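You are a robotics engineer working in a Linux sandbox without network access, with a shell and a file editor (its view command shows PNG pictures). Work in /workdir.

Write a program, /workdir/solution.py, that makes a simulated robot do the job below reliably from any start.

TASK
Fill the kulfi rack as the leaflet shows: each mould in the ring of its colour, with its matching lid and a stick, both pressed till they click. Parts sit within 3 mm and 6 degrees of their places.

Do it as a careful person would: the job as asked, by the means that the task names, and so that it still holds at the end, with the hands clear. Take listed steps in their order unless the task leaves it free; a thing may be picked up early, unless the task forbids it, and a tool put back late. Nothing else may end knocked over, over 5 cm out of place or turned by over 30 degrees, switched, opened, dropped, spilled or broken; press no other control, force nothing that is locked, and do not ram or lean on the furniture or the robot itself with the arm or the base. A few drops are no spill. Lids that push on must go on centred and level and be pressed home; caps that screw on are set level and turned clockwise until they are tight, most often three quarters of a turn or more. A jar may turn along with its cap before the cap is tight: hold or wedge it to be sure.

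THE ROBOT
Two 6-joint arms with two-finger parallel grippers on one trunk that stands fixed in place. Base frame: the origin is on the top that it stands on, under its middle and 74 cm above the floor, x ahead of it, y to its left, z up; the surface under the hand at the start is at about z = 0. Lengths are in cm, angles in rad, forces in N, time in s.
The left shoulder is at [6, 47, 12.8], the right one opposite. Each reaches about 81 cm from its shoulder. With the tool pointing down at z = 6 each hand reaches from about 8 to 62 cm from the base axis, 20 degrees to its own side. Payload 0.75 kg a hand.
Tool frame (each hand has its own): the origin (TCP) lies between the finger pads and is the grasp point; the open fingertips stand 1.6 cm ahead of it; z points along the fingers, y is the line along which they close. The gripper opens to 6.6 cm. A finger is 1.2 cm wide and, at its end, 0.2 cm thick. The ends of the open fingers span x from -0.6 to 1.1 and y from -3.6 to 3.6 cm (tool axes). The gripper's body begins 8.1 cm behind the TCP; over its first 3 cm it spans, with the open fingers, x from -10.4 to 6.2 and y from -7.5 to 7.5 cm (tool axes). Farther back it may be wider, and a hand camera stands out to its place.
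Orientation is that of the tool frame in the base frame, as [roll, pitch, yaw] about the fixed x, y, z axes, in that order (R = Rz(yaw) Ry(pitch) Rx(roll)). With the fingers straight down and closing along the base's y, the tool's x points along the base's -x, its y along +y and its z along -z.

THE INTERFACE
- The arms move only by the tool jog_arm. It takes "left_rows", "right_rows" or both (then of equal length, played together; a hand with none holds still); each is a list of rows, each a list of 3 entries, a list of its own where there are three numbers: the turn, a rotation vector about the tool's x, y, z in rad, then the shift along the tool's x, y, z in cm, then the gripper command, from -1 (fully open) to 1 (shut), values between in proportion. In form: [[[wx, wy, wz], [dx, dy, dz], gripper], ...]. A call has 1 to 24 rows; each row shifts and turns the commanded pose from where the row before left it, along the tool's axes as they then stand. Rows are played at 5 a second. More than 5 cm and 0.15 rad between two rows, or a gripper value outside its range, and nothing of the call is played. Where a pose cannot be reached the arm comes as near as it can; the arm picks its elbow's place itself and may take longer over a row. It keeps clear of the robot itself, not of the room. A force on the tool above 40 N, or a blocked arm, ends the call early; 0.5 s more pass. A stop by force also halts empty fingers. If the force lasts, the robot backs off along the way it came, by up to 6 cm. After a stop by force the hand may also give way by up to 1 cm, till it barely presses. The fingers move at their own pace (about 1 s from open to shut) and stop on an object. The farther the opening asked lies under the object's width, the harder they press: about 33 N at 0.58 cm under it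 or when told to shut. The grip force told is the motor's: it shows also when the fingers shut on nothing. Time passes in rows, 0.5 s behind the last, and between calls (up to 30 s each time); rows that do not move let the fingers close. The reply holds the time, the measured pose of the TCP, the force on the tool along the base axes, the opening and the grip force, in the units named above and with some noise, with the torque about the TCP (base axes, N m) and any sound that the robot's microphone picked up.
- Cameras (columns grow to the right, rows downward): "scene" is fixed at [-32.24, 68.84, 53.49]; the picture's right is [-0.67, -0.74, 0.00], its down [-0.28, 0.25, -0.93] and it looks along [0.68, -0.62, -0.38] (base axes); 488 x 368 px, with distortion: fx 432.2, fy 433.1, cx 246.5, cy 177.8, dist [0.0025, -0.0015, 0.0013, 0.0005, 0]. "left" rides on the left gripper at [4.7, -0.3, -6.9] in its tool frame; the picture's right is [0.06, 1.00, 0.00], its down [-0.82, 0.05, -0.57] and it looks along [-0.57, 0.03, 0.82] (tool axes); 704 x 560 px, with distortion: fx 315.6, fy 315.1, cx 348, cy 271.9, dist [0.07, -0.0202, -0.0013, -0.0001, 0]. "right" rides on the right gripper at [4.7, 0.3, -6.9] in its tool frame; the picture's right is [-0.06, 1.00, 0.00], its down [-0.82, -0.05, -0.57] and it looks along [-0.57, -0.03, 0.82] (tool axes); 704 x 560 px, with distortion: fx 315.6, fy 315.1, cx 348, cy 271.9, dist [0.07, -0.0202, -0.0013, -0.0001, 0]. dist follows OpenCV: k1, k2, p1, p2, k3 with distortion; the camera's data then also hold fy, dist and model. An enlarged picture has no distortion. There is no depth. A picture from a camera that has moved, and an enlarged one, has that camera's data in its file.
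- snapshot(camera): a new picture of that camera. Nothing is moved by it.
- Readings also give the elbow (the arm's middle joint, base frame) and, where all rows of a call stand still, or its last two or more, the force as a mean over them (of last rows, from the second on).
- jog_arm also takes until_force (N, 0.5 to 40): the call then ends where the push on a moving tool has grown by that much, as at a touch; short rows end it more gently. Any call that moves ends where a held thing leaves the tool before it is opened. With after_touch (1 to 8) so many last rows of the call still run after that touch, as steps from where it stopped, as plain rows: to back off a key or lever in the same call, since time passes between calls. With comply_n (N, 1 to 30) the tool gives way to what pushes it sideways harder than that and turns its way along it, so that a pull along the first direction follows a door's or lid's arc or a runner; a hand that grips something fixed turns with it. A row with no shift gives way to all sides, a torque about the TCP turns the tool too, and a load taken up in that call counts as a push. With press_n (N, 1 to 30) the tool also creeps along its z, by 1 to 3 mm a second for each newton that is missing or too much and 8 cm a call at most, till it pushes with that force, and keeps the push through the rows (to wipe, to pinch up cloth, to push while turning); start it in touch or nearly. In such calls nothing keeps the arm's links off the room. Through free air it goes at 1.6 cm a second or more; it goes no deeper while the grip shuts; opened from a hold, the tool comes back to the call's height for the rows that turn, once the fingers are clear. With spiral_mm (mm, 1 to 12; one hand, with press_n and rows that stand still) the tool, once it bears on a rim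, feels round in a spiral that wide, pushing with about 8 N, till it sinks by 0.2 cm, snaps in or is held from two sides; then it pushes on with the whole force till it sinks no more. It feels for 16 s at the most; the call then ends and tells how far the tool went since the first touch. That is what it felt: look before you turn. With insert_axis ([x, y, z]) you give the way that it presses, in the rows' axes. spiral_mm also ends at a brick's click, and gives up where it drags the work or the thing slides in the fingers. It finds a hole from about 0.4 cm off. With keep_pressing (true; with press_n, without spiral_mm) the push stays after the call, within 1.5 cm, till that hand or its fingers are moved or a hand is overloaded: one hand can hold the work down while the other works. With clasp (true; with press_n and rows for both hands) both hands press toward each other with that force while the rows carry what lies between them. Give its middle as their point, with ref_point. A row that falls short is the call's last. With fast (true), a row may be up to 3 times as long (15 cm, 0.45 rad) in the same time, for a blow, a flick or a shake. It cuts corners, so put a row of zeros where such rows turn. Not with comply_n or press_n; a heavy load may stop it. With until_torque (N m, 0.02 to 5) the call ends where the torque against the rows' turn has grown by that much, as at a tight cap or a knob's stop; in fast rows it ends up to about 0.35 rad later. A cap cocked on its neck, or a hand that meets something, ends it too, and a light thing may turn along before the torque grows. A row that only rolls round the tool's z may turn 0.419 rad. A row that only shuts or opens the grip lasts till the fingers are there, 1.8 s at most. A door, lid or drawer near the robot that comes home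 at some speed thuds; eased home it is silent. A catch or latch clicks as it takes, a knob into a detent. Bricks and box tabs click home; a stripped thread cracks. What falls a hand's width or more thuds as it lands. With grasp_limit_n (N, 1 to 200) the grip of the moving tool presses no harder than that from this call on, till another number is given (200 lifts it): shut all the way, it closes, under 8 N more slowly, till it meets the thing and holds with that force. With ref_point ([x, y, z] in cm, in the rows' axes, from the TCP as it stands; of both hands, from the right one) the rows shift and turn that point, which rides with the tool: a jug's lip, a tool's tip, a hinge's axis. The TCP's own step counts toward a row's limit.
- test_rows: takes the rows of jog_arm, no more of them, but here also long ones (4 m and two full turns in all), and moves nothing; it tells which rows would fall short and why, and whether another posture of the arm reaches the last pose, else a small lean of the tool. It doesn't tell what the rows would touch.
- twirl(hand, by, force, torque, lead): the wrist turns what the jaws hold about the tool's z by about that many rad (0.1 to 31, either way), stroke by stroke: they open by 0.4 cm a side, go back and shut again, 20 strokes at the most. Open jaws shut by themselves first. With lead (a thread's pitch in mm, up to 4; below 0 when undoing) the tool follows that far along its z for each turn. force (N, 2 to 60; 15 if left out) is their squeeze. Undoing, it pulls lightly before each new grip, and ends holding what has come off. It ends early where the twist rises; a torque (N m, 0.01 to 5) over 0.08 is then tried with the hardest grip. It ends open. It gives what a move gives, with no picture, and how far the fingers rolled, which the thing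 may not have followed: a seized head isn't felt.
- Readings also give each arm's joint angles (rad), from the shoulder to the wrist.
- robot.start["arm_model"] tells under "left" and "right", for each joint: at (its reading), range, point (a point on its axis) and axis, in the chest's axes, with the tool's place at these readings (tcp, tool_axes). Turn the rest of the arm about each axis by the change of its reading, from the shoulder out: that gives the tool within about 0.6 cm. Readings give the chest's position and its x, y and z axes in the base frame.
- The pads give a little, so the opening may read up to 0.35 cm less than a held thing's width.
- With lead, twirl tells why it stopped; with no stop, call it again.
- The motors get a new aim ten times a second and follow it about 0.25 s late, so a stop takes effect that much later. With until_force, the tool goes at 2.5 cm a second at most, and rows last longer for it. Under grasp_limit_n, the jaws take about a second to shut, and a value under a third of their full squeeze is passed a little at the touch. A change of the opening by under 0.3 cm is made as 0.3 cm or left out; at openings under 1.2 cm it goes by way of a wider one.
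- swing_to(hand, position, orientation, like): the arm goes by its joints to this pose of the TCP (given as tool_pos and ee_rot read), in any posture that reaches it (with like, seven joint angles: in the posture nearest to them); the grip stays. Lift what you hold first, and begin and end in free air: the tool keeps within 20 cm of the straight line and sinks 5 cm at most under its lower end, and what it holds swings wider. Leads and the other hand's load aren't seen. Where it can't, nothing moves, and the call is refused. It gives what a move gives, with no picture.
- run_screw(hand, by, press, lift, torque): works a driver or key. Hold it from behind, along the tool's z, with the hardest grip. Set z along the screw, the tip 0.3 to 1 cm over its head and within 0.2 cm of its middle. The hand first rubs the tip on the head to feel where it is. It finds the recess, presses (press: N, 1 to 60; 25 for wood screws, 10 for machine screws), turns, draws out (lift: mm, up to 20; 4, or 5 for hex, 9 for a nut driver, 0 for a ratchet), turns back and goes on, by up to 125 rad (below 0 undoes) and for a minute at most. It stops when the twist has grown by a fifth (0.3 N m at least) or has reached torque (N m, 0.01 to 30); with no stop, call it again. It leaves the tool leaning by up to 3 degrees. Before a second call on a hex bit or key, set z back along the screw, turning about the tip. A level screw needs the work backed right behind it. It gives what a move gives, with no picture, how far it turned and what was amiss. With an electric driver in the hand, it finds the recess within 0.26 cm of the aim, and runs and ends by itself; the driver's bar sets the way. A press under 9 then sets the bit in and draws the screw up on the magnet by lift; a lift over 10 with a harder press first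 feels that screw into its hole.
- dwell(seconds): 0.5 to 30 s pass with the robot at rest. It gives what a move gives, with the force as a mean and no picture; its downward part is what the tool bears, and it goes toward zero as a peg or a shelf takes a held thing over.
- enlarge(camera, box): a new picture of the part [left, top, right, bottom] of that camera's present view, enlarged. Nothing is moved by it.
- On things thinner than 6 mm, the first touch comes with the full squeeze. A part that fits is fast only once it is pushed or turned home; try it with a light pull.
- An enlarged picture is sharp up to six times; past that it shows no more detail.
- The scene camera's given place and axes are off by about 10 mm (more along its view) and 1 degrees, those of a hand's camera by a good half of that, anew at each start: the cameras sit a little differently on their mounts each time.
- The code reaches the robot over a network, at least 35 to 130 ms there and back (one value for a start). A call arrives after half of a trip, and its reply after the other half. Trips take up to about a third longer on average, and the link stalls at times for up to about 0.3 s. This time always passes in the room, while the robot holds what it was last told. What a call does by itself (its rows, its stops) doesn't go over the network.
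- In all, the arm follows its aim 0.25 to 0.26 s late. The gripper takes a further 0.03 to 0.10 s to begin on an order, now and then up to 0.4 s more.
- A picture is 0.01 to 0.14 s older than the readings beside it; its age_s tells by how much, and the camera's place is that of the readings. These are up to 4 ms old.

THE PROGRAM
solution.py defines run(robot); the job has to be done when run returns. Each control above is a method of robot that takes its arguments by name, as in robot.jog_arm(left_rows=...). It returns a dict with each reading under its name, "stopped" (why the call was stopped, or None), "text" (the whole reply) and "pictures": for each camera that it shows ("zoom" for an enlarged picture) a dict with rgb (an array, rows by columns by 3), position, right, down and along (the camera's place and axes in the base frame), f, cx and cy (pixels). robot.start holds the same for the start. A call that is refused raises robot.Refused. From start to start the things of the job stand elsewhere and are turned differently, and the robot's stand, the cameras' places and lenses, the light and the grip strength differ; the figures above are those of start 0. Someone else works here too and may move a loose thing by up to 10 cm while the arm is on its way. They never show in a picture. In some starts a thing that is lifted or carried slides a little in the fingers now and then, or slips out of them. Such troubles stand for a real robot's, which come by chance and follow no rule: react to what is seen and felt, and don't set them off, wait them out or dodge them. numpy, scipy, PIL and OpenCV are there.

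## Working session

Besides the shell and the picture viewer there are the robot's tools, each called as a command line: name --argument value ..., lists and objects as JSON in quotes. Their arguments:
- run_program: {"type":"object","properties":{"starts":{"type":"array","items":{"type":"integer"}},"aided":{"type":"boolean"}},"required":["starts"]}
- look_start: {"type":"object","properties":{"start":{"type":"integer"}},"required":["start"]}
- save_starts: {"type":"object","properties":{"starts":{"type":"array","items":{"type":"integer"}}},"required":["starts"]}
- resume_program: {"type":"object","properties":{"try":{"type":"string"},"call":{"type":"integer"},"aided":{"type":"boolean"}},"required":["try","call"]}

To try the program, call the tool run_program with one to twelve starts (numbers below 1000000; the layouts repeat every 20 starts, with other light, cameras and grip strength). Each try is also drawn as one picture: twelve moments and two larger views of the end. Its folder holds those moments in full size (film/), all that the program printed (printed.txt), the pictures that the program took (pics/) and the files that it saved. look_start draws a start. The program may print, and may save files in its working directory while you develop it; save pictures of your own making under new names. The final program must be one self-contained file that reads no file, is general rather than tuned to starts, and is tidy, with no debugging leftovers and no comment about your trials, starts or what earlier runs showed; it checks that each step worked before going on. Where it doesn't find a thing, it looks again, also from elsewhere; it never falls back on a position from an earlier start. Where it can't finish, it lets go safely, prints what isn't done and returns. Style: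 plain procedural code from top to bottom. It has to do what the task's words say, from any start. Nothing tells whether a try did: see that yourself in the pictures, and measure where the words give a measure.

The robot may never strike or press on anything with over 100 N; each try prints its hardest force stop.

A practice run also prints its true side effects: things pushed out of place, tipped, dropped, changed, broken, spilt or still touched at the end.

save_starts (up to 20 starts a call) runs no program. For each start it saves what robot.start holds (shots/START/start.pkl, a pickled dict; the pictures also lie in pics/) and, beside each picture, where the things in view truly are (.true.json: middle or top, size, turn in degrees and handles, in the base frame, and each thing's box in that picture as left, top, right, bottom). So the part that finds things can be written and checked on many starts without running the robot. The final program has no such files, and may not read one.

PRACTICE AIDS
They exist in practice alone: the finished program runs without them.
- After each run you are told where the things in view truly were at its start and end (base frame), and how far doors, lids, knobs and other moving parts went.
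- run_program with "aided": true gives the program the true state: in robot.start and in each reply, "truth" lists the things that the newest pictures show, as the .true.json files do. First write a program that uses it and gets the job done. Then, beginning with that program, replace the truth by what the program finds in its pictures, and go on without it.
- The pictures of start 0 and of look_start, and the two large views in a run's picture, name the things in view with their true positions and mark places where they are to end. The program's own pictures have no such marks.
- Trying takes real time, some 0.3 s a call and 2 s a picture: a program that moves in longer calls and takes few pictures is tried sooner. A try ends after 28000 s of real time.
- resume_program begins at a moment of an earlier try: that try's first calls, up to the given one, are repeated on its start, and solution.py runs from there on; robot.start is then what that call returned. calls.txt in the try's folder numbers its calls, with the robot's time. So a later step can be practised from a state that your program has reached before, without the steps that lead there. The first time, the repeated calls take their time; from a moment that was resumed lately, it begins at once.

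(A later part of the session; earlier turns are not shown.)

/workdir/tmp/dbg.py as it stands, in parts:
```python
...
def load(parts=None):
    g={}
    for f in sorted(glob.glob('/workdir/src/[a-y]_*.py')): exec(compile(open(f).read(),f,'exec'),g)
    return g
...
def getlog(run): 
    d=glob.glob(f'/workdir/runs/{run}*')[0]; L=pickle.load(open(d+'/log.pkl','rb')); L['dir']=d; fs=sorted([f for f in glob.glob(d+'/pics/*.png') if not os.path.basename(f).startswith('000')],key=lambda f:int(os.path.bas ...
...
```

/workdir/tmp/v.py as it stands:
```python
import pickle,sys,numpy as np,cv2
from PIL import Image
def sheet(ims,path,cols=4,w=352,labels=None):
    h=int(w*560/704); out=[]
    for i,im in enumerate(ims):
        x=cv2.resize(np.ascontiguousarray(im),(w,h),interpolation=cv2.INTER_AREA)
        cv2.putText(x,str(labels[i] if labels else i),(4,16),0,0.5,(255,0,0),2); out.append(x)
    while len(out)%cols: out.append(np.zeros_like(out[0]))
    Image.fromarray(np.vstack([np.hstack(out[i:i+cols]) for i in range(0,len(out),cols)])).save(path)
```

```bash
cd /workdir && cat src/f_steps.py
```

```text
# ---------------------------------------------------------------- taking and placing

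def grips(arm, kind):
    """Whether the fingers stand as far apart as a part of this kind is wide."""
    return -0.45 < arm["width"] - PARTS[kind]["width"] < 0.15


def holding(arm):
    return arm["load"] is not None and grips(arm, arm["load"]["kind"])


def withdraw(arm, height):
    pos, rot = tool_pose(arm)
    step_to(arm, pos + UP * height - height * rot[:, 2] * [1, 1, 0], rot, pace=1.5)


def let_go(arm):
    kind, arm["load"] = arm["load"]["kind"], None
    set_fingers(arm, min(6.6, PARTS[kind]["width"] + (1.8 if kind == "stick" else 1.0)))
    withdraw(arm, 4.5)


def lift(arm):
    """Bring the load up to where it is carried, straight up while it is in a hole."""
    part, (pos, rot) = PARTS[arm["load"]["kind"]], tool_pose(arm)
    height = part["carry"] - held_pose((pos, rot), arm["load"]["hold"])[0][2]
    step_to(arm, pos + UP * min(height, 5.5), rot, pace=1.5)
    if holding(arm) and height > 6:
        travel(arm, (pos + UP * height, rot))


def cocked(kind, pose):
    return kind == "lid" and lean_of(pose[1]) > 0.14


def close_in(arm, kind, colour, place, rot):
    """Bring the open fingers round a standing part, by pictures; returns the part's pose, or None if it is not there."""
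    first, *heights = PARTS[kind]["approach"]
    back, seen = rot[:, 2] * [1, 1, 0], (place, EYE)
    step_to(arm, *grasp_pose(kind, place + first * (UP - back), rot), pace=2.5)
    for _ in range(3):
        for height in heights:
            seen, support = spot_part(look(arm), STANDING[kind], colour, seen[0], 2.0 if height else 1.0)
            note("spot", support)
            if support < (0.5 if kind == "stick" else 0.4) or abs(seen[0][2] - place[2]) > 1.4:
                return None
            axis = seen[1][:, 2] if cocked(kind, seen) else UP
            pose = grasp_pose(kind, seen[0] + height * (axis - (height > 2) * back), rot, axis)
            settle(arm, *pose, 0.1 + 0.04 * height)
        if np.linalg.norm(tool_pose(arm)[0] - pose[0]) < 0.5:
            break
        # A finger has come down on the part.
        note("RESULT close in", kind, colour, False)
        step_to(arm, *raised(tool_pose(arm), 1.5))
        heights = heights[-3:]
    return seen


def take(arm, kind, colour, place, rot, lean):
    """Grip a standing part and lift it; tells whether the hand has it."""
    arm["opening"] = PARTS[kind]["open"]
    seen = not go_to(arm, hover_pose(kind, place, rot)) and close_in(arm, kind, colour, place, rot)
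    if not seen:
        return False
    set_fingers(arm, 0.0)
    pos, facing = hold_of(tool_pose(arm), seen)
    # The pads centre the part and turn its axis into their plane.
    hold = pos * [1, 0, 1], turn([0, np.arctan2(facing[0, 2], facing[2, 2]), 0])
    arm["load"] = {"kind": kind, "colour": colour, "hold": hold, "support": 0.0, "place": seen[0], "rot": rot, "lean": lean}
    if holding(arm):
        lift(arm)
    if not holding(arm):
        let_go(arm)
    return holding(arm)


def over_seat(arm, seat, height):
    """The tool's pose that has the load on the axis of its seat, at a height over it.

    Where that is out of reach, the load leans as little as need be and only its lower end is on the axis.
    """
    rot, hold, foot = tool_pose(arm)[1], arm["load"]["hold"], BODIES[arm["load"]["kind"]][0][0][0]
    rot = levelling(seat[1][:, 2]).T @ levelling((rot @ hold[1])[:, 2]) @ rot
    for lean in np.arange(0, 0.25, 0.01):
        facing = turn(-rot[:, 1] * lean) @ rot
        pose = seat[0] + seat[1][:, 2] * (height + foot) - facing @ (hold[0] + hold[1][:, 2] * foot), facing
        if wrist_distance(arm, pose) < WRIST_REACH + 1.3:
            break
    return pose


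def line_up(arm, scene, colour):
    """Bring the load just over its seat in a ring, by pictures that show both.

    Returns the seat, or None if it was not seen or the load met something on the way.
    """
    kind, way = arm["load"]["kind"], along(bearing(arm, ring_place(scene, colour))[0])
    for index, (back, height) in enumerate(PARTS[kind]["stations"]):
        if not holding(arm):
            return None
        view = look_past_load(arm, index > 2)
        rack_seen = spot_rack(view, scene, index > 0)
        seat, seat_seen = spot_seat(view, scene, kind, colour)
        if not (rack_seen or seat_seen) and (index == 0 or rack_in_sight(view, scene)):
            return None
        pos, rot = over_seat(arm, seat, height)
        if settle(arm, pos - way * back, rot, 0.1 if index > 0 else 0.4):
            return None
        note("station", kind, colour, index, held_pose(tool_pose(arm), arm["load"]["hold"])[0] - seat[0] - UP * height + way * back)
    return seat


def lower(arm, seat):
    """Lower the load onto its seat, till it meets something or is there; tells whether it came all the way down."""
    part = PARTS[arm["load"]["kind"]]
    for height in part["descent"]:
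        touched = step_to(arm, *over_seat(arm, seat, height))
        reached = (held_pose(tool_pose(arm), arm["load"]["hold"])[0] - seat[0]) @ seat[1][:, 2]
        note("lower", arm["load"]["kind"], arm["load"]["colour"], height, held_pose(tool_pose(arm), arm["load"]["hold"])[0] - seat[0] - UP * height)
        if touched or reached > height + 0.9:
            break
    return reached < part["sunk"]


def put_down(arm, place, rot):
    """Stand the load on the table, or where it was taken from, and let go."""
    kind = arm["load"]["kind"]
    travel(arm, carry_pose(kind, place, rot))
    for aside in (0.0, 0.25, -0.25):
        if holding(arm):
            look_past_load(arm)
            seat = (place + aside * along(bearing(arm, place)[0]), EYE)
            settle(arm, *over_seat(arm, seat, PARTS[kind]["stations"][-1][1]))
            if lower(arm, seat) or kind != "stick":
                break
    let_go(arm)


def set_in(arm, scene, colour):
    """Set the load in a ring and let go; if that fails, it goes back where it was taken from.

    Tells whether it may be in the ring, as it may even if it was lost on the way.
    """
    load = arm["load"]
    for aside in (0.0, 0.0, 0.25, -0.25, 0.0):
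        target = ring_place(scene, colour)
        if not holding(arm) or lean_for(arm, load["kind"], target) > load["lean"] + 0.08:
            break
        travel(arm, viewing_pose(arm, load["kind"], target, load["lean"]))
        seat = line_up(arm, scene, colour)
        if seat and lower(arm, (seat[0] + aside * along(bearing(arm, target)[0]), seat[1])) and holding(arm):
            let_go(arm)
            return True
        note("RESULT set in", load["kind"], colour, "seat", seat is not None, "held", holding(arm), False)
        load["support"] = 0.0
        lift(arm)
        if holding(arm) and not seat:
            find_rack(arm, scene)
    if holding(arm):
        put_down(arm, load["place"], load["rot"])
        return False
    let_go(arm)
    return True


def inspect(arm, scene, kind, colour):
    """Hover over a ring; returns the pose of the part of this kind that stands there, or None, and the tool's rotation."""
    for back in (2.5, 0.0, 4.0):
        over = ring_place(scene, colour, PARTS[kind]["seat"] + PARTS[kind]["top"] + 6.5)
        heading, lean = bearing(arm, over)[0], least_lean(arm, over)
        go_to(arm, (over - along(heading) * (back + 6 * lean), attitude(heading, lean)))
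        view = look(arm)
        if not spot_rack(view, scene, False):
            find_rack(arm, scene)
            continue
        pose = spot_placed(view, scene, kind, colour)
        if pose:
            break
    else:
        pose = None
    return pose, attitude(heading, lean)


def record(scene, kind, colour, place):
    """Note that a part has left its place for a ring."""
    scene["waiting"][kind] = [item for item in scene["waiting"][kind] if item[1] is not place]
    scene["levels"][colour] = PARTS[kind]["level"]


def now_waits(scene, kind, colour, place):
    """Note that the mould or lid of a colour is to be taken from this place."""
    scene["waiting"][kind] = [item for item in scene["waiting"][kind] if item[0] != colour] + [(colour, place)]


def look_again(arms, scene, kind, colour):
    """Search anew for a part that is not where it was. Its tray may have moved, and all on it."""
    survey(arms, scene, kind, colour)
    if kind == "lid":
        survey(arms, scene, "stick", colour)


def hand_over(arms, scene, kind, colour, places):
    """Bring a part that no arm can both take and set in to where the other arm can take it; tells whether there is a way.

    A stick goes into another ring's lid, any other part onto the table.
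    """
    target = ring_place(scene, colour)
    if kind == "stick":
        vias = [via for via in missing(scene, kind)
                if via != colour and choose_move(arms, scene, kind, places, ring_place(scene, via), MOST_LEAN)
                and choose_move(arms, scene, kind, [ring_place(scene, via, PARTS[kind]["seat"])], target, MOST_LEAN)]
        if vias:
            put_in(arms, scene, kind, min(vias, key=lambda via: max(lean_for(arm, kind, ring_place(scene, via)) for arm in arms)))
        return bool(vias)
    for spot in halfway_spots(arms, scene, kind):
        move = choose_move(arms, scene, kind, places, spot, MOST_LEAN)
        if move and choose_move(arms, scene, kind, [spot], target, MOST_LEAN):
            arm, place, (rot, last, lean) = move
            make_way(arms, arm)
            if take(arm, kind, colour, place, rot, lean):
                put_down(arm, spot, last)
                now_waits(scene, kind, colour, spot)
            else:
                look_again(arms, scene, kind, colour)
            return True
    return False


def pinch(arm, colour, pose, rot):
    """Take a fallen mould lightly by its rim, so that it swings nearly upright as it is lifted; tells whether the hand has it."""
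    arm["opening"], back = PARTS["mould"]["open"], rot[:, 2] * [1, 1, 0]
    if go_to(arm, grasp_pose("mould", at_height(pose[0], SAFE_HEIGHT) - 10 * back, rot, pose[1][:, 2])):
        return False
    for height in (10.0, 6.0, 3.5, 3.5, 0.0):
        settle(arm, *grasp_pose("mould", pose[0] + height * (UP - back), rot, pose[1][:, 2]), 0.1 + 0.04 * height)
        pose, support = fit_lying(look(arm), colour, pose)
        note("lying", support)
        if support < 0.4:
            return False
    settle(arm, *grasp_pose("mould", pose[0], rot, pose[1][:, 2]), 0.1)
    squeeze(arm, PINCH)
    step_to(arm, *raised(tool_pose(arm), 12.0 - tool_pose(arm)[0][2]))
    squeeze(arm, FULL_GRIP)
    if not grips(arm, "mould"):
        set_fingers(arm, PARTS["mould"]["open"])
    return grips(arm, "mould")


def stand_up(arms, scene, colour):
    """Stand a fallen mould on its foot again, in a free place."""
    arm, pose = arms[0], scene["fallen"].pop(colour)
    rot = plan_pinch(arm, scene, pose)
    if rot is None:
        raise RuntimeError(f"the {colour} mould has fallen where the hand cannot get at it")
    make_way(arms, arm)
    if not pinch(arm, colour, pose, rot):
        note("RESULT pinch", colour, False)
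        return
    rise(arm, PARTS["mould"]["carry"])
    hold = spot_swung(look(arm), colour)
    lean, here = np.arctan2(-hold[1][0, 2], -hold[1][2, 2]), at_height(pose[0], PARTS["mould"]["rest"] - TRAY_FLOOR)
    upright = levelling(held_pose(tool_pose(arm), hold)[1][:, 2]) @ tool_pose(arm)[1]
    options = ((place, rot) for place in free_places(scene) + [here] for rot, _ in attitudes(arm, scene, "mould", place, [(lean, 0)])
               if follow(arm, arm["joints"], [carry_pose("mould", place, rot), grasp_pose("mould", place, rot)]) > 0.1)
    place, rot = next(options, (here, upright))
    arm["load"] = {"kind": "mould", "colour": colour, "hold": hold, "support": 0.0, "place": place, "rot": rot, "lean": lean}
    note("RESULT stand", colour, "lean", round(np.degrees(lean)), "slid", ((np.array([0.37, 0, 0.6]) - hold[0]) @ hold[1][:, 2] + 0.6).round(2), place, False)
    put_down(arm, place, rot)
    now_waits(scene, "mould", colour, place)


def put_in(arms, scene, kind, colour):
    """Bring a part of this kind into a ring, and see that it stands there."""
    name = "any" if kind == "stick" else colour
    for _ in range(14):
        if colour in scene["fallen"]:
            stand_up(arms, scene, colour)
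        target = ring_place(scene, colour)
        places = [place for other, place in scene["waiting"][kind] if other == name]
        loose = {via: ring_place(scene, via, PARTS[kind]["seat"]) for via in RINGS
                 if kind == "stick" and via not in missing(scene, kind) and (kind, via) not in scene["clicked"]}
        if not places:
            look_again(arms, scene, kind, colour)
            if colour not in scene["fallen"] and not any(other == name for other, _ in scene["waiting"][kind]):
                raise RuntimeError(f"no {kind} for the {colour} ring was found")
            continue
        move = choose_move(arms, scene, kind, places, target, MOST_LEAN)
        move = move or choose_move(arms, scene, kind, [loose[via] for via in loose if handy(arms, kind, loose[via])], target, MOST_LEAN)
        if not move and hand_over(arms, scene, kind, colour, places):
            continue
        move = move or choose_move(arms, scene, kind, places, target, 1.0)
        if not move:
            raise RuntimeError(f"there is no way to bring a {kind} to the {colour} ring")
        arm, place, (rot, _, lean) = move
        via = next((via for via in loose if loose[via] is place), None)
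        make_way(arms, arm)
        clicks = arm["clicks"]
        taken = take(arm, kind, name, place, rot, lean)
        if taken and via:
            scene["levels"][via] -= 1
        if (taken and set_in(arm, scene, colour)) or (kind == "lid" and in_rack(scene, place)):
            pose = spot_placed(look(arm), scene, kind, colour) or inspect(arm, scene, kind, colour)[0]
            if pose and cocked(kind, pose):
                note("RESULT cocked", kind, colour, False)
                now_waits(scene, kind, colour, pose[0])
                continue
            if pose:
                record(scene, kind, colour, place)
                if arm["clicks"] > clicks:
                    scene["clicked"].add((kind, colour))
                return
        note("RESULT put in", kind, colour, False)
        if via:
            scene["levels"][via] = PARTS[kind]["level"] - (inspect(arm, scene, kind, via)[0] is None)
        else:
            look_again(arms, scene, kind, colour)
    raise RuntimeError(f"the {kind} for the {colour} ring could not be set in")


def handy(arms, kind, place):
    return max(lean_for(arm, kind, place) for arm in arms) < MOST_LEAN


def spot_collar(arm, scene, colour):
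    """Where the top of a lid's collar is, by a picture from close by; or None."""
    view = look(arm)
    spot_rack(view, scene, True)
    (collar, _), seen = spot_seat(view, scene, "stick", colour)
    return collar if seen else None


def press_lid(arm, scene, colour, rot):
    """Press a lid home with the fingertips on both sides of its collar; tells whether it clicked."""
    settle(arm, ring_place(scene, colour, PARTS["stick"]["seat"] + 2.25) - rot @ FINGERTIP, rot, 0.15)
    collar = spot_collar(arm, scene, colour)
    if collar is None:
        return False
    settle(arm, collar + UP * 0.35 - rot @ FINGERTIP, rot, 0.12)
    clicked = press_home(arm)
    withdraw(arm, 3.0)
    return clicked


def press_stick(arm, scene, colour, rot):
    """Grip the stick that stands in a lid and press it home; tells whether it clicked."""
    collar = ring_place(scene, colour, PARTS["stick"]["seat"])
    for height in (3.8, 1.2):
        settle(arm, *grasp_pose("stick", collar + UP * height, rot), 0.12)
        collar = spot_collar(arm, scene, colour)
        if collar is None:
            return False
    settle(arm, *grasp_pose("stick", collar + UP * 0.2, rot), 0.12)
    set_fingers(arm, 0.0)
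    clicked = grips(arm, "stick") and press_home(arm)
    set_fingers(arm, 3.0)
    withdraw(arm, 4.5)
    return clicked


def press_in(arms, scene, kind, colour):
    """Press the lid or the stick of a ring till it clicks; one that is not there is fetched first."""
    for _ in range(4):
        if (kind, colour) in scene["clicked"]:
            return
        over = ring_place(scene, colour, SAFE_HEIGHT)
        arm = min(arms, key=lambda arm: least_lean(arm, over) + 0.3 * (arm is arms[1]))
        make_way(arms, arm)
        arm["opening"] = 2.8 if kind == "lid" else 3.4
        pose, rot = inspect(arm, scene, kind, colour)
        if pose is None or cocked(kind, pose):
            if pose:
                now_waits(scene, kind, colour, pose[0])
            scene["levels"][colour] = PARTS[kind]["level"] - 1
            put_in(arms, scene, kind, colour)
        elif (press_lid if kind == "lid" else press_stick)(arm, scene, colour, rot):
            scene["clicked"].add((kind, colour))
        note("RESULT press", kind, colour, pose is not None, (kind, colour) in scene["clicked"])


# ---------------------------------------------------------------- the job

def farthest_first(arm, scene, colours):
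    """Rings in the order that keeps the filled ones out from under a leaning hand."""
    return sorted(colours, key=lambda colour: -bearing(arm, ring_place(scene, colour))[1])


def fill_rack(arms, scene):
    left, right = arms
    for arm in arms:
        fix_aim(arm)
    park(left)
    calibrate(right, scene)
    survey(arms, scene, "lid")
    survey(arms, scene, "stick")
    park(right)
    calibrate(left, scene)
    survey(arms, scene, "mould")
    checkpoint("surveyed", arms, scene)
    for group in MOULD_STEPS:
        for colour in farthest_first(left, scene, group):
            put_in(arms, scene, "mould", colour)
    for kind in ("lid", "stick"):
        checkpoint(kind, arms, scene)
        while missing(scene, kind):
            put_in(arms, scene, kind, farthest_first(right, scene, missing(scene, kind))[0])
        checkpoint(kind + "press", arms, scene)
        for colour in farthest_first(left, scene, RINGS):
            press_in(arms, scene, kind, colour)


def run(robot):
    arms = [make_arm(robot, "left"), make_arm(robot, "right")]
    scene = {"waiting": {kind: [] for kind in PARTS}, "fallen": {}, "trays": [], "levels": dict.fromkeys(RINGS, 0), "clicked": set()}
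    try:
        fill_rack(arms, scene)
    except (RuntimeError, robot.Refused) as trouble:
        print(f"Stopped: {trouble}.")
    for arm in arms:
        if holding(arm):
            put_down(arm, arm["load"]["place"], arm["load"]["rot"])
        park(arm)
    undone = [f"{colour} ring: no {kind}" for kind in PARTS for colour in missing(scene, kind)]
    undone += [f"{colour} ring: no click from the {kind}" for kind in ("lid", "stick") for colour in RINGS
               if colour not in missing(scene, kind) and (kind, colour) not in scene["clicked"]]
    print("Not done: " + "; ".join(undone) if undone else "The rack is filled, and all lids and sticks have clicked.")
```

```bash
cd /workdir && ls runs | tail -12 && cat tmp/dbg.py && cat tmp/n.py && cat tmp/t53.py && cat tmp/s.py && cat tmp/x2.py && cat tmp/build.py
```

```text
029_start319
030_start311
030_start316
030_start317
031_start317
032_start317
033_start401
033_start402
033_start403
033_start404
033_start405
033_start406
import pickle,sys,glob,os,time,json
import numpy as np,cv2
from PIL import Image
np.set_printoptions(linewidth=200,suppress=True,precision=2)
def load(parts=None):
    g={}
    for f in sorted(glob.glob('/workdir/src/[a-y]_*.py')): exec(compile(open(f).read(),f,'exec'),g)
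    return g
class Rb: pass
def rb(st): r=Rb(); r.start=st; return r
def img(view): return (view['light']**(1/2.2)*255).astype(np.uint8).copy()
def draw(S,im,view,contours,col=(255,0,0)):
    for P,n,c in contours:
        if not len(P): continue
        U=S['project'](view,P); d,ok=S['find_edges'](view,c,U,n,2.5,2.0)
        for u,k,dd in zip(U,ok,d): cv2.circle(im,(int(round(u[0])),int(round(u[1]))),1,(0,255,255) if k and abs(dd)<.8 else col,-1)
    return im
from v import sheet
def getlog(run): 
    d=glob.glob(f'/workdir/runs/{run}*')[0]; L=pickle.load(open(d+'/log.pkl','rb')); L['dir']=d; fs=sorted([f for f in glob.glob(d+'/pics/*.png') if not os.path.basename(f).startswith('000')],key=lambda f:int(os.path.basename(f).split('_')[0])); L['files']=dict(zip(list(L['views'])[::-1],fs[::-1])); L['views']={k:v for k,v in L['views'].items() if v}; return L
def getview(S,L,f):
    i=f['id'] if isinstance(f,dict) else f; v=L['views'][i]
    pic=dict(v['pic']); pic['rgb']=np.array(Image.open(L['files'][i]).convert('RGB'))
    arm=dict(mount_given=v['mount_given'],mount=v['mount_given'],width=v['width'],offset=np.zeros(3),skew=np.eye(3))
    view=S['make_view'](arm,pic)
    if isinstance(f,dict): view.update(tool=f['tool'],camera=f['camera'],hidden=cv2.imdecode(np.frombuffer(f['hidden'],np.uint8),0))
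    return view
def show(S,L,ids,path='/workdir/tmp/a.png',cols=4,w=450,verbose=True,minsup=0.25):
    ims=[]
    for i in ids:
        fs=[f for f in L['fits'] if f['id']==i]; im=img(getview(S,L,i))
        for f in fs:
            if verbose: print(i,f['by'],f['what'][:5],f['colour'],f['pose'][0],np.degrees(f['pose'][1][:2,2]),round(f['support'],2))
            if f['support']<minsup: continue
            v=getview(S,L,f)
            for P,n,c in S[f['what']](v,f['pose'],f['colour']):
                if len(P): k=S['visible'](v,S['project'](v,P)); draw(S,im,v,[(P[k],n[k],c)])
        ims.append(im)
    sheet(ims,path,cols=cols,w=w,labels=list(ids))
import sys; sys.path.insert(0,'/workdir/tmp')
from dbg import *
L=getlog(sys.argv[1]); a,b=int(sys.argv[2]),int(sys.argv[3]); word=sys.argv[4] if len(sys.argv)>4 else None
notes={}
for x in L['notes']: notes.setdefault(x[0],[]).append(x[1:])
last={}
for n,name,k,r,w in L['calls']:
    T=r.get('truth') or []; T=T['things'] if isinstance(T,dict) else T
    if not a<=n<=b: continue
    h='left' if 'left_rows' in k else 'right' if 'right_rows' in k else None
    ws=[x.split(':')[0] for x in w[1:4]]
    if name in('snapshot','enlarge'):
        fs=[f for f in L['fits'] if f['id']==n]; best={}
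        for f in fs:
            key=(f['what'][:6],f['by'] if f['by'] not in('polish','search_parts') else 'spot')
            if key not in best or f['support']>best[key]['support']: best[key]=f
        print(n,'snap',ws[:2],' '.join(f"{k[0]}{f['pose'][0]}{np.degrees(f['pose'][1][:2,2]).round(0)}:{f['support']:.2f}" for k,f in best.items()))
        if word: print('      T',[(t['name'].split()[0][:2]+t['name'].split()[-1][0],t['centre'],t['tilt']) for t in T if any(x in t['name'] for x in word.split(',')) and (t['centre'][2]>5.5 or len(sys.argv)>5)])
    elif h: print(n,h[0],len(k[h+'_rows']),np.array(r[h+'_tool_pos']),np.array(r[h+'_force']).round(0),r[h+'_gripper_width'],(r['stopped'] or '')[:20],r.get('heard',''),ws[:2],*[' '.join(str(y) for y in x) for x in notes.get(n,[])])
    else: print(n,name)
import sys; sys.path.insert(0,'/workdir/tmp')
from dbg import *
import re
def pics(d): return sorted([f for f in glob.glob(d+'/pics/*.png') if not os.path.basename(f).startswith('000')],key=lambda f:int(os.path.basename(f).split('_')[0]))
if sys.argv[1]=='dw':
    for d in sorted(glob.glob(f'/workdir/runs/{sys.argv[2]}*')):
        c=[l.split() for l in open(d+'/calls.txt') if l[0].isdigit()]; snaps=[int(x[0]) for x in c if x[3]=='snapshot']
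        dw=[int(x[0]) for x in c if x[3]=='dwell']; groups=[]
        for n in dw:
            if groups and n-groups[-1][-1]<7: groups[-1].append(n)
            else: groups.append([n])
        print(d[-3:],len(snaps),len(pics(d)),[(g[0],len(g),sum(s<g[0] for s in snaps)) for g in groups])
else:
    d=glob.glob(f'/workdir/runs/{sys.argv[1]}*')[0]; P=pics(d); ids=[int(a) for a in sys.argv[2:]]
    sheet([np.array(Image.open(P[i]).convert('RGB')) for i in ids],'/workdir/tmp/a.png',cols=4,w=450,labels=ids)
import sys; sys.path.insert(0,'/workdir/tmp')
from dbg import *
S=load(); L=getlog(sys.argv[1]); a,b=int(sys.argv[2]),int(sys.argv[3]); ids=[i for i in L['views'] if a<=i<=b]
cols=int(sys.argv[4]) if len(sys.argv)>4 else 4
show(S,L,ids,cols=cols,w=1800//cols if cols>2 else 704,verbose=len(sys.argv)<=5)
def resume(arms, scene):
    arm = arms[0]; robot = arm["robot"]; scene["fallen"] = {}
    for a in arms:
        take_readings(a, robot.start); a["aim"] = a["read"]; a["parked"] = a is arms[1]
    arm["opening"] = 6.6; fix_aim(arm)
    for c in ("pink", "yellow", "green", "orange"): scene["levels"][c] = 1
    scene["waiting"]["mould"] = []
    put_in(arms, scene, "mould", "blue"); park(arm)
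import sys,glob,pickle,base64
# build.py [dev|final] [run mark resume_file]
mode=sys.argv[1]
s='\n'.join(open(f).read().rstrip('\n')+'\n' for f in sorted(glob.glob('/workdir/src/[a-y]_*.py')))
if mode=='dev':
    s+=open('/workdir/src/z_dev.py').read()
    if len(sys.argv)>2:
        m=pickle.load(open(f'/workdir/runs/{sys.argv[2]}/log.pkl','rb'))['marks'][sys.argv[3]]
        print('resume at call',pickle.loads(m)[0])
        s+=f'\nSTATE={base64.b64encode(m)!r}\n'+open(sys.argv[4]).read()
else:
    s=''.join(l for l in s.splitlines(True) if not l.strip().startswith(('checkpoint(','note(','peek(')))
compile(s,'solution.py','exec'); open('/workdir/solution.py','w').write(s)
```

```bash
cd /workdir && for d in runs/033*; do echo == $d; cut -c1-200 $d/printed.txt | head -30; done
```

```text
== runs/033_start401
77 FAULT drop yellow
81 RESULT put in mould yellow False
165 FAULT drop pink
169 RESULT put in mould pink False
251 FAULT drop orange
255 RESULT put in mould orange False
The rack is filled, and all lids and sticks have clicked.
cpu 46 calls 288
== runs/033_start402
37 FAULT drop green
41 RESULT put in mould green False
65 RESULT stand green lean 0 slid 0.07 [41.52 31.07 10.1 ] False
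160 FAULT drop pink
164 RESULT put in mould pink False
Stopped: the pink mould has fallen where the hand cannot get at it.
Not done: pink ring: no mould; orange ring: no mould; blue ring: no mould; pink ring: no lid; yellow ring: no lid; green ring: no lid; orange ring: no lid; blue ring: no lid; pink ring: no stick; yell
cpu 19 calls 168
== runs/033_start403
41 FAULT drop pink
45 RESULT put in mould pink False
158 FAULT drop orange
162 RESULT put in mould orange False
168 RESULT pinch orange False
190 RESULT stand orange lean -36 slid -0.14 [42.03 31.66 10.1 ] False
252 FAULT drop blue
256 RESULT put in mould blue False
262 RESULT pinch blue False
269 RESULT pinch blue False
276 RESULT pinch blue False
283 RESULT pinch blue False
290 RESULT pinch blue False
297 RESULT pinch blue False
304 RESULT pinch blue False
311 RESULT pinch blue False
318 RESULT pinch blue False
325 RESULT pinch blue False
332 RESULT pinch blue False
339 RESULT pinch blue False
346 RESULT pinch blue False
Stopped: the mould for the blue ring could not be set in.
Not done: blue ring: no mould; pink ring: no lid; yellow ring: no lid; green ring: no lid; orange ring: no lid; blue ring: no lid; pink ring: no stick; yellow ring: no stick; green ring: no stick; ora
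cpu 38 calls 351
== runs/033_start404
39 FAULT drop pink
43 RESULT put in mould pink False
98 FAULT drop yellow
102 RESULT put in mould yellow False
STOP 123 stopped in row 4 (left hand): the held thing left the tool; the commanded pose is now the measured one ['step_to:251', 'lift:1151', 'lift:1611', 'take:1195']
125 RESULT put in mould yellow False
185 FAULT drop green
189 RESULT put in mould green False
239 FAULT drop orange
243 RESULT put in mould orange False
STOP 258 stopped in row 4 (left hand): the force on the tool passed its limit at 43 N (the readings are from after the stop); the commanded pose is now the measured one ['step_to:251', 'settle:261', '
STOP 262 stopped in row 10 (left hand): the held thing left the tool; the commanded pose is now the measured one ['step_to:251', 'pinch:1366', 'stand_up:1380', 'put_in:1401']
264 RESULT pinch orange False
293 RESULT pinch orange False
326 RESULT pinch orange False
357 RESULT pinch orange False
388 RESULT pinch orange False
419 RESULT pinch orange False
450 RESULT pinch orange False
481 RESULT pinch orange False
512 RESULT pinch orange False
543 RESULT pinch orange False
575 RESULT pinch orange False
607 RESULT pinch orange False
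638 RESULT pinch orange False
Stopped: the mould for the orange ring could not be set in.
Not done: orange ring: no mould; blue ring: no mould; pink ring: no lid; yellow ring: no lid; green ring: no lid; orange ring: no lid; blue ring: no lid; pink ring: no stick; yellow ring: no stick; gr
cpu 59 calls 645
== runs/033_start405
35 FAULT drop pink
39 RESULT put in mould pink False
Stopped: the pink mould has fallen where the hand cannot get at it.
Not done: pink ring: no mould; yellow ring: no mould; green ring: no mould; orange ring: no mould; blue ring: no mould; pink ring: no lid; yellow ring: no lid; green ring: no lid; orange ring: no lid;
cpu 10 calls 43
== runs/033_start406
70 FAULT drop yellow
74 RESULT put in mould yellow False
126 FAULT drop green
130 RESULT put in mould green False
Stopped: the green mould has fallen where the hand cannot get at it.
Not done: green ring: no mould; orange ring: no mould; blue ring: no mould; pink ring: no lid; yellow ring: no lid; green ring: no lid; orange ring: no lid; blue ring: no lid; pink ring: no stick; yel
cpu 16 calls 137
```

```bash
cd /workdir && python3 tmp/n.py 033_start403 250 270 "blue k" all | cut -c1-220 | head -40; python3 tmp/n.py 033_start404 243 295 "orange k" all | cut -c1-200 | head -70
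```

```text
250 l 5 [28.86 41.78 15.43] [ 0. -1. -5.] 4.33   ['step_to', 'lift']
251 l 3 [28.66 41.88 22.63] [ 2.  0. -4.] 4.33   ['travel', 'lift']
252 l 2 [28.51 41.92 20.73] [ 0. -0.  3.] 4.33   ['travel', 'lift']
253 l 2 [28.52 41.97 20.64] [ 2. -2.  3.] 6.6  thud ['set_fingers', 'lift']
254 dwell
255 l 2 [28.53 41.96 20.64] [ 2. -0.  2.] 5.5   ['set_fingers', 'let_go']
256 l 4 [28.59 41.18 25.21] [-4.  2. -3.] 5.5   ['step_to', 'withdraw'] RESULT put in mould blue False
257 l 3 [21.1  34.05 26.84] [ 4. -3.  3.] 5.5   ['travel', 'go_to']
258 dwell
259 snap ['look_from', 'survey'] mould_[26.84 17.76 10.1 ][ 1. -1.]:0.30 mould_[22.63 56.58  1.61][-20.  54.]:0.82
      T [('blm', [23.8, 50.9, 2.6], 95)]
260 l 17 [21.69 57.66 20.32] [-2. -2. -2.] 6.6   ['travel', 'go_to']
261 l 9 [22.16 57.76 12.06] [-0.  0.  2.] 6.6   ['step_to', 'settle']
262 snap ['pinch', 'stand_up'] mould_[22.7  56.61  1.6 ][-20.  54.]:0.01
      T [('blm', [23.8, 50.9, 2.6], 95)]
263 l 3 [21.99 57.63 19.46] [ 2.  0. -3.] 6.6   ['travel', 'rise']
264 l 17 [20.75 34.19 26.66] [-2.  2. -5.] 6.6   ['travel', 'go_to']
265 dwell
266 snap ['look_from', 'survey'] mould_[26.65 17.86 10.24][ 1. -1.]:0.31 mould_[22.6  56.64  1.61][-21.  53.]:0.82
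      T [('blm', [23.8, 50.9, 2.6], 95)]
267 l 17 [21.71 57.74 20.36] [-2. -1. -3.] 6.6   ['travel', 'go_to']
268 l 9 [22.02 57.94 12.14] [-0. -0.  3.] 6.6   ['step_to', 'settle']
269 snap ['pinch', 'stand_up'] mould_[22.6  56.64  1.61][-21.  53.]:0.00
      T [('blm', [23.8, 50.9, 2.6], 95)]
270 l 3 [21.79 57.84 19.54] [ 1.  0. -4.] 6.6   ['travel', 'rise']
243 l 4 [33.96 25.67 22.25] [ 0. -0. -4.] 5.46   ['step_to', 'withdraw'] RESULT put in mould orange False
244 l 6 [21.01 33.79 26.94] [ 2. -3.  2.] 5.46   ['travel', 'go_to']
245 dwell
246 snap ['look_from', 'survey'] mould_[29.93 35.93 10.02][ 1. -0.]:0.77 mould_[25.67 29.91  3.36][-47.  33.]:0.89
      T [('orm', [29.9, 26.8, 2.3], 84)]
247 l 6 [24.78 30.28 21.13] [ 0. -0.  3.] 6.56   ['travel', 'go_to']
248 l 8 [25.51 30.14 13.95] [-1. -0.  3.] 6.56   ['step_to', 'settle']
249 snap ['pinch', 'stand_up'] mould_[25.96 29.85  2.73][-47.  32.]:0.91
      T [('orm', [29.9, 26.8, 2.3], 84)]
250 l 5 [26.1  29.92  9.15] [-0.  0.  3.] 6.56   ['step_to', 'settle']
251 snap ['pinch', 'stand_up'] mould_[26.02 29.89  2.71][-47.  32.]:0.90
      T [('orm', [29.9, 26.8, 2.3], 84)]
252 l 3 [26.46 29.63  6.44] [ 1. -1.  3.] 6.56   ['step_to', 'settle']
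253 l 1 [26.43 29.67  6.42] [ 5. -4. -2.] 6.56   ['step_to', 'settle']
254 l 1 [26.19 29.81  6.82] [ 3. -3. -3.] 6.56   ['step_to', 'settle']
255 snap ['pinch', 'stand_up'] mould_[26.07 29.92  2.71][-47.  32.]:0.90
      T [('orm', [29.9, 26.8, 2.3], 84)]
256 l 1 [26.31 29.73  6.97] [ 5. -4. -1.] 6.56   ['step_to', 'settle']
257 snap ['pinch', 'stand_up'] mould_[26.07 29.89  2.69][-47.  32.]:0.89
      T [('orm', [29.9, 26.8, 2.3], 84)]
258 l 4 [27.36 28.8   4.92] [-3.  1.  3.] 6.55 stopped in row 4 (le  ['step_to', 'settle']
259 snap ['pinch', 'stand_up'] mould_[26.09 29.95  2.65][-47.  32.]:0.91
      T [('orm', [29.9, 26.8, 2.3], 84)]
260 l 3 [27.42 28.73  4.92] [-11.   2.  37.] 6.47   ['step_to', 'settle']
261 l 2 [27.34 28.65  4.72] [-8.  2. 30.] 4.27   ['pinch', 'stand_up']
262 l 10 [26.86 29.28 11.53] [ 1. -0.  0.] 1.48 stopped in row 10 (l  ['step_to', 'pinch']
263 l 2 [26.85 29.27 11.53] [ 1. -0.  0.] 0.0   ['pinch', 'stand_up']
264 l 2 [26.86 29.28 11.53] [ 0. -1.  0.] 6.6   ['set_fingers', 'pinch'] RESULT pinch orange False
265 l 3 [26.91 29.29 19.8 ] [-0. -1. -4.] 6.6   ['travel', 'rise']
266 l 6 [21.02 34.13 26.83] [-0.  0. -4.] 6.6   ['travel', 'go_to']
267 dwell
268 snap ['look_from', 'survey'] mould_[30.55 35.97 10.  ][1. 0.]:0.76 mould_[23.82 30.98  3.14][-50.  28.]:0.96
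      T [('orm', [28.2, 28.3, 2.3], 84)]
269 l 24 [18.82 33.68 20.51] [ 0. -4.  2.] 6.6   ['travel', 'go_to']
270 l 8 [18.8  33.81 20.42] [-2. -2.  5.] 6.6   ['travel', 'go_to']
271 l 8 [19.05 33.9  13.39] [-1. -2.  4.] 6.6   ['step_to', 'settle']
272 snap ['pinch', 'stand_up'] mould_[24.46 30.94  2.81][-50.  28.]:0.90
      T [('orm', [28.2, 28.3, 2.3], 84)]
273 l 6 [21.59 32.59  9.08] [-0. -0.  3.] 6.6   ['step_to', 'settle']
274 snap ['pinch', 'stand_up'] mould_[24.52 31.04  2.81][-50.  28.]:0.91
      T [('orm', [28.2, 28.3, 2.3], 84)]
275 l 3 [22.96 31.99  6.58] [-1. -1.  4.] 6.6   ['step_to', 'settle']
276 snap ['pinch', 'stand_up'] mould_[24.62 31.08  2.74][-50.  28.]:0.94
      T [('orm', [28.2, 28.3, 2.3], 84)]
277 l 1 [22.86 31.98  6.53] [ 4. -3.  0.] 6.6   ['step_to', 'settle']
278 snap ['pinch', 'stand_up'] mould_[24.63 31.12  2.79][-50.  28.]:0.91
      T [('orm', [28.2, 28.3, 2.3], 84)]
279 l 5 [22.99 31.9   6.27] [-0. -0.  4.] 6.6   ['step_to', 'settle']
280 l 4 [22.99 31.9   6.27] [-1. -1.  4.] 6.6   ['step_to', 'settle']
281 l 4 [22.99 31.9   6.27] [-0. -1.  4.] 6.6   ['step_to', 'settle']
282 l 4 [22.99 31.9   6.27] [-0. -1.  4.] 6.6   ['step_to', 'settle']
283 l 4 [22.99 31.9   6.27] [-0. -2.  4.] 6.6   ['step_to', 'settle']
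284 snap ['pinch', 'stand_up'] mould_[24.63 31.12  2.75][-50.  28.]:0.94
      T [('orm', [28.2, 28.3, 2.3], 84)]
285 l 4 [22.99 31.9   6.27] [-1. -0.  4.] 6.6   ['step_to', 'settle']
286 l 4 [22.99 31.9   6.27] [-0. -1.  4.] 6.6   ['step_to', 'settle']
287 l 4 [22.99 31.9   6.27] [-2. -2.  4.] 6.6   ['step_to', 'settle']
288 l 4 [22.99 31.9   6.27] [-0. -1.  5.] 6.6   ['step_to', 'settle']
289 l 4 [22.99 31.9   6.27] [-0. -1.  4.] 6.6   ['step_to', 'settle']
290 l 2 [22.99 31.95  6.13] [ 2. -3.  1.] 0.04   ['pinch', 'stand_up']
291 l 7 [22.98 32.   12.13] [ 1.  0. -4.] 0.04   ['step_to', 'pinch']
292 l 2 [22.95 31.98 12.18] [-1. -0. -2.] 0.04   ['pinch', 'stand_up']
293 l 2 [22.97 31.92 12.27] [ 0.  2. -3.] 6.6   ['set_fingers', 'pinch'] RESULT pinch orange False
294 l 3 [23.05 32.02 19.84] [ 0. -1. -4.] 6.6   ['travel', 'rise']
295 swing_to
```

```bash
cd /workdir && cat > tmp/t55.py <<'E'
import sys; sys.path.insert(0,'/workdir/tmp')
from dbg import *
ims=[];lab=[]
for run,ids in [('033_start402',None),('033_start405',None),('033_start406',None),('033_start403',[256,259,262]),('033_start404',[246,252,257,267])]:
    L=getlog(run); 
    if ids is None: ids=[list(L['views'])[-1]]
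    for i in ids:
        j=min(L['views'],key=lambda k:abs(k-i))
        ims.append(np.array(Image.open(L['files'][j]).convert('RGB'))); lab.append(f'{run[-3:]}:{j}')
sheet(ims,'/workdir/tmp/a.png',cols=4,w=450,labels=lab)
E
python3 tmp/t55.py
```

```text
(no output)
```

View /workdir/tmp/a.png

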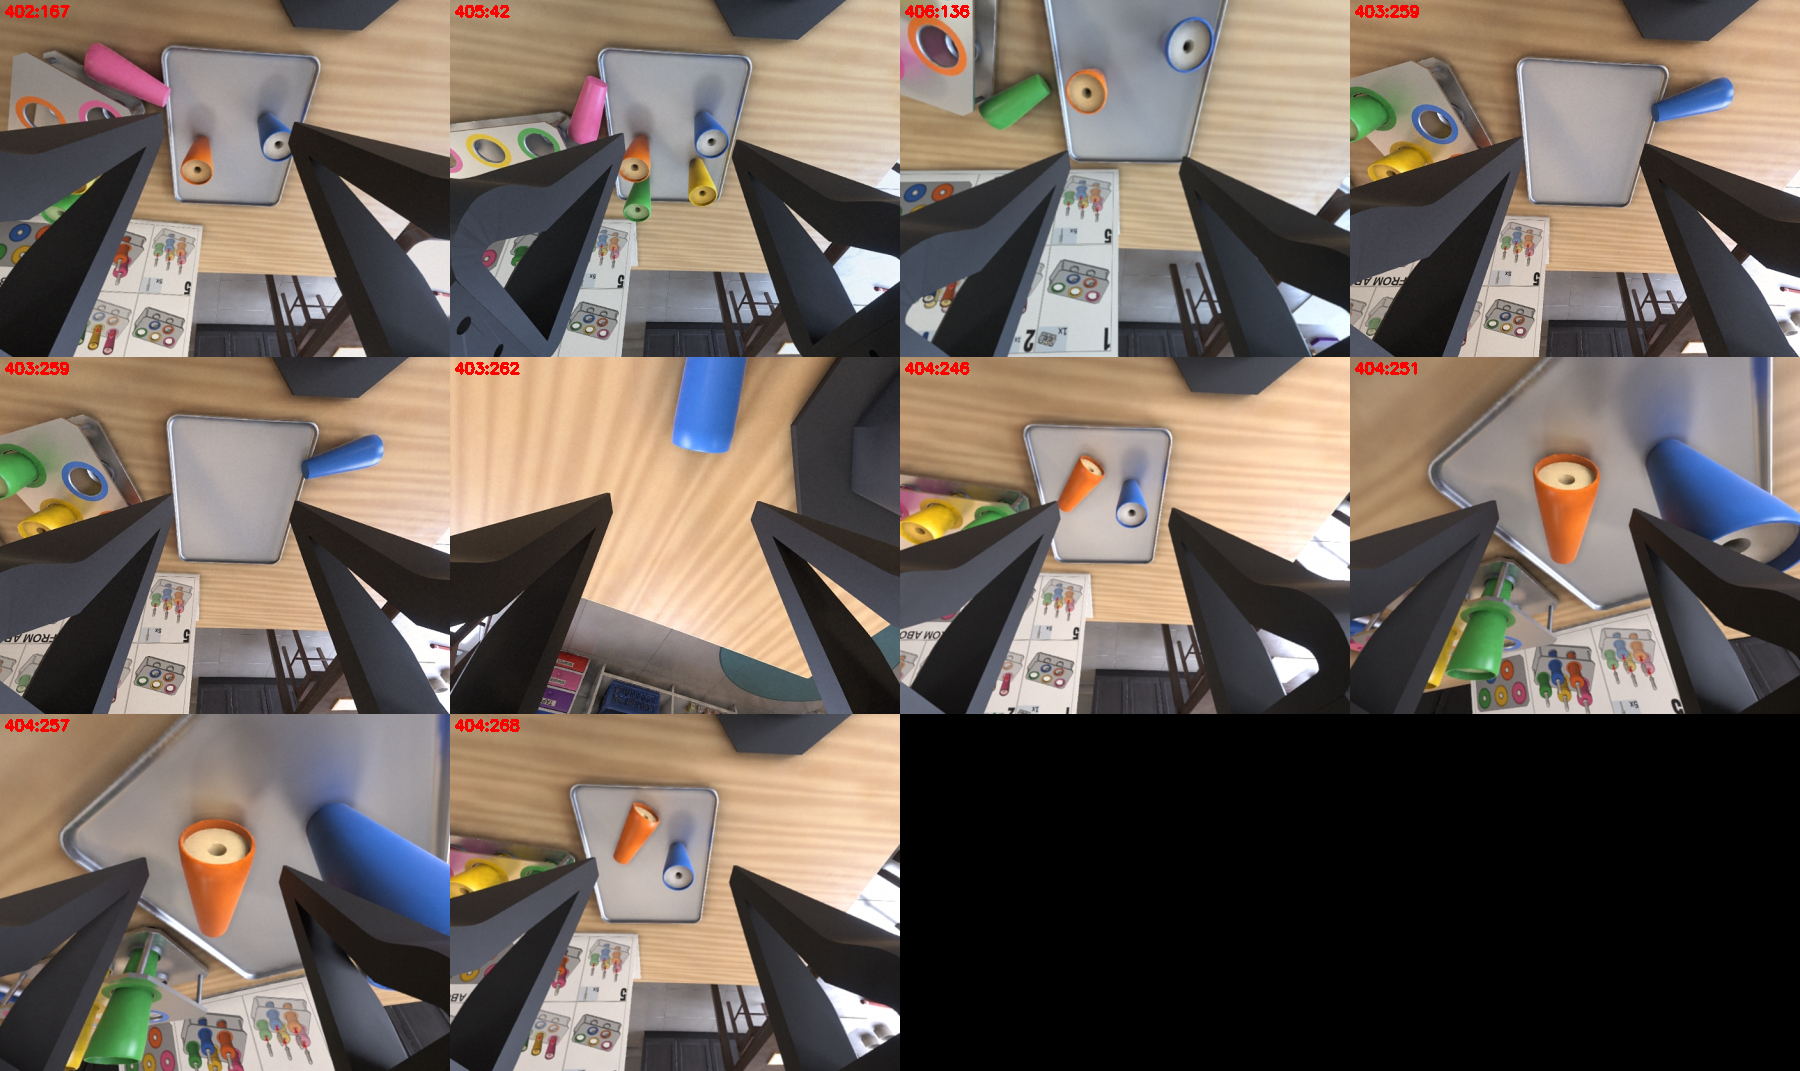

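```bash
cd /workdir && cat > tmp/t56.py <<'E'
import sys; sys.path.insert(0,'/workdir/tmp')
from dbg import *
from scipy.spatial.transform import Rotation
S=load(); L=getlog('033_start404')
C={c[0]:c for c in L['calls']}
print(C[279][3]['text'][:900])
for n in (256,258,260,261,277,279):
    r=C[n][3]; R=Rotation.from_euler('xyz',r['left_ee_rot']).as_matrix(); print(n,r['left_tool_pos'],'x',R[:,0],'y',R[:,1],'z',R[:,2],r['left_joint angles'],r['left_force'],r['left_torque'])
T=C[246][3]['truth']; T=T['things'] if isinstance(T,dict) else T
for t in T: print({k:v for k,v in t.items() if k in('name','centre','size','tilt','turn','top')})
n,arms,scene=pickle.loads(L['marks']['surveyed']); print(scene['rack'][0],scene['rack'][1][:,0],scene['waiting']['mould'],arms[0]['offset'],arms[0]['range'])
E
python3 tmp/t56.py | cut -c1-420
```

```text
t: 319.2
left_tool_pos: [22.99, 31.9, 6.27]
left_ee_rot: [-3.126, -0.572, -0.467]
left_force: [-0.3, -0.3, 4.2]
left_torque: [0.17, 0.08, 0.12]
left_gripper_width: 6.6
left_finger_force: 0.1
left_joint angles: [0.97, -0.569, 0.0, 2.793, -0.623, 0.492, -2.143]
left_elbow: [-0.29, 56.2, 41.29]
left hand out of reach, approached as far as the arm can: row 1 (row 1: the arm would meet the robot's body; short by 0.4 cm and 0.0 rad)
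right_tool_pos: [23.92, -42.1, 24.76]
right_ee_rot: [-3.134, -0.014, 3.142]
right_force: [0.2, 0.6, 0.9]
right_torque: [-0.1, 0.05, 0.01]
right_gripper_width: 6.6
right_finger_force: 0.1
right_joint angles: [0.271, -0.562, 0.0, 2.019, -0.002, 1.7, 0.269]
right_elbow: [-4.48, -49.9, 41.41]
left joints allow a turn about the tool's z of: [0.873, -5.236]
chest position: [-0.01, 0.0, 12.82]
chest axes: [[1.0, 0.0, 0.0], [0.0, 1.0, 0.0], [0.0, 0.0, 1.0]]
stops so far: 1
256 [26.31, 29.73, 6.97] x [-0.85  0.52 -0.12] y [0.52 0.85 0.01] z [ 0.11 -0.05 -0.99] [0.731, -0.218, 0.0, 2.374, -0.045, 0.871, 0.209] [4.9, -3.9, -0.7] [0.18, 0.12, -0.03]
258 [27.36, 28.8, 4.92] x [-0.83  0.53 -0.17] y [0.53 0.85 0.01] z [ 0.15 -0.09 -0.99] [0.731, -0.154, 0.0, 2.4, -0.054, 0.728, 0.206] [-2.6, 0.9, 3.3] [0.28, -0.34, 0.1]
260 [27.42, 28.73, 4.92] x [-0.83  0.53 -0.18] y [0.53 0.85 0.01] z [ 0.15 -0.09 -0.98] [0.733, -0.152, 0.0, 2.4, -0.056, 0.723, 0.206] [-10.9, 2.1, 36.9] [2.13, -1.03, 0.33]
261 [27.34, 28.65, 4.72] x [-0.84  0.52 -0.17] y [0.53 0.85 0.  ] z [ 0.15 -0.09 -0.99] [0.733, -0.145, 0.0, 2.4, -0.049, 0.721, 0.211] [-7.5, 1.8, 29.7] [0.99, -0.31, 0.2]
277 [22.86, 31.98, 6.53] x [ 0.75 -0.38  0.54] y [-0.44 -0.9  -0.01] z [ 0.49 -0.23 -0.84] [0.974, -0.583, 0.0, 2.789, -0.604, 0.506, -2.161] [3.8, -2.7, 0.3] [-0.19, 0.02, 0.0]
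279 [22.99, 31.9, 6.27] x [ 0.75 -0.38  0.54] y [-0.44 -0.9  -0.01] z [ 0.49 -0.23 -0.84] [0.97, -0.569, 0.0, 2.793, -0.623, 0.492, -2.143] [-0.3, -0.3, 4.2] [0.17, 0.08, 0.12]
{'name': 'kulfi rack', 'centre': [37.8, 5.7, 2.8], 'size': [22.6, 13.6, 5.6], 'tilt': 0}
{'name': 'pink kulfi mould', 'centre': [33.8, -1.6, 5.8], 'size': [4.5, 4.5, 9.7], 'tilt': 0}
{'name': 'yellow kulfi mould', 'centre': [34.7, 6.0, 5.8], 'size': [4.5, 4.5, 9.7], 'tilt': 0}
{'name': 'green kulfi mould', 'centre': [35.3, 13.7, 5.8], 'size': [4.5, 4.5, 9.7], 'tilt': 0}
{'name': 'orange kulfi mould', 'centre': [29.9, 26.8, 2.3], 'size': [4.5, 4.5, 9.7], 'tilt': 84}
{'name': 'blue kulfi mould', 'centre': [30.0, 35.7, 5.3], 'size': [4.5, 4.5, 9.7], 'tilt': 0}
{'name': 'pink mould lid', 'centre': [37.6, -22.4, 1.2], 'size': [5.2, 5.2, 1.6], 'tilt': 0}
{'name': 'kulfi stick', 'centre': [23.3, -28.9, 4.9], 'size': [1.7, 1.7, 8.8], 'tilt': 0}
{'name': 'yellow mould lid', 'centre': [24.5, -15.6, 1.2], 'size': [5.2, 5.2, 1.6], 'tilt': 0}
{'name': 'kulfi stick', 'centre': [28.0, -29.0, 4.9], 'size': [1.7, 1.7, 8.8], 'tilt': 0}
{'name': 'green mould lid', 'centre': [28.6, -22.2, 1.2], 'size': [5.2, 5.2, 1.6], 'tilt': 0}
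{'name': 'kulfi stick', 'centre': [32.8, -29.2, 4.9], 'size': [1.7, 1.7, 8.8], 'tilt': 0}
{'name': 'orange mould lid', 'centre': [42.1, -16.2, 1.2], 'size': [5.2, 5.2, 1.6], 'tilt': 0}
{'name': 'kulfi stick', 'centre': [37.6, -29.3, 4.9], 'size': [1.7, 1.7, 8.8], 'tilt': 0}
{'name': 'blue mould lid', 'centre': [33.3, -15.9, 1.2], 'size': [5.2, 5.2, 1.6], 'tilt': 0}
{'name': 'kulfi stick', 'centre': [42.4, -29.5, 4.9], 'size': [1.7, 1.7, 8.8], 'tilt': 0}
[38.01  6.17  5.6 ] [0.1 1.  0. ] [('orange', array([34.79, 25.36, 10.1 ])), ('green', array([43.28, 25.67, 10.1 ])), ('yellow', array([38.81, 35.97, 10.1 ])), ('blue', array([30.  , 35.92, 10.1 ])), ('pink', array([26.45, 25.3 , 10.1 ]))] [-0.   -0.   -0.04] [[-3.05  3.05]
 [-1.82  1.22]
 [ 0.03  3.11]
 [-3.05  3.05]
 [-1.83  2.2 ]
 [-3.05  3.05]]
```

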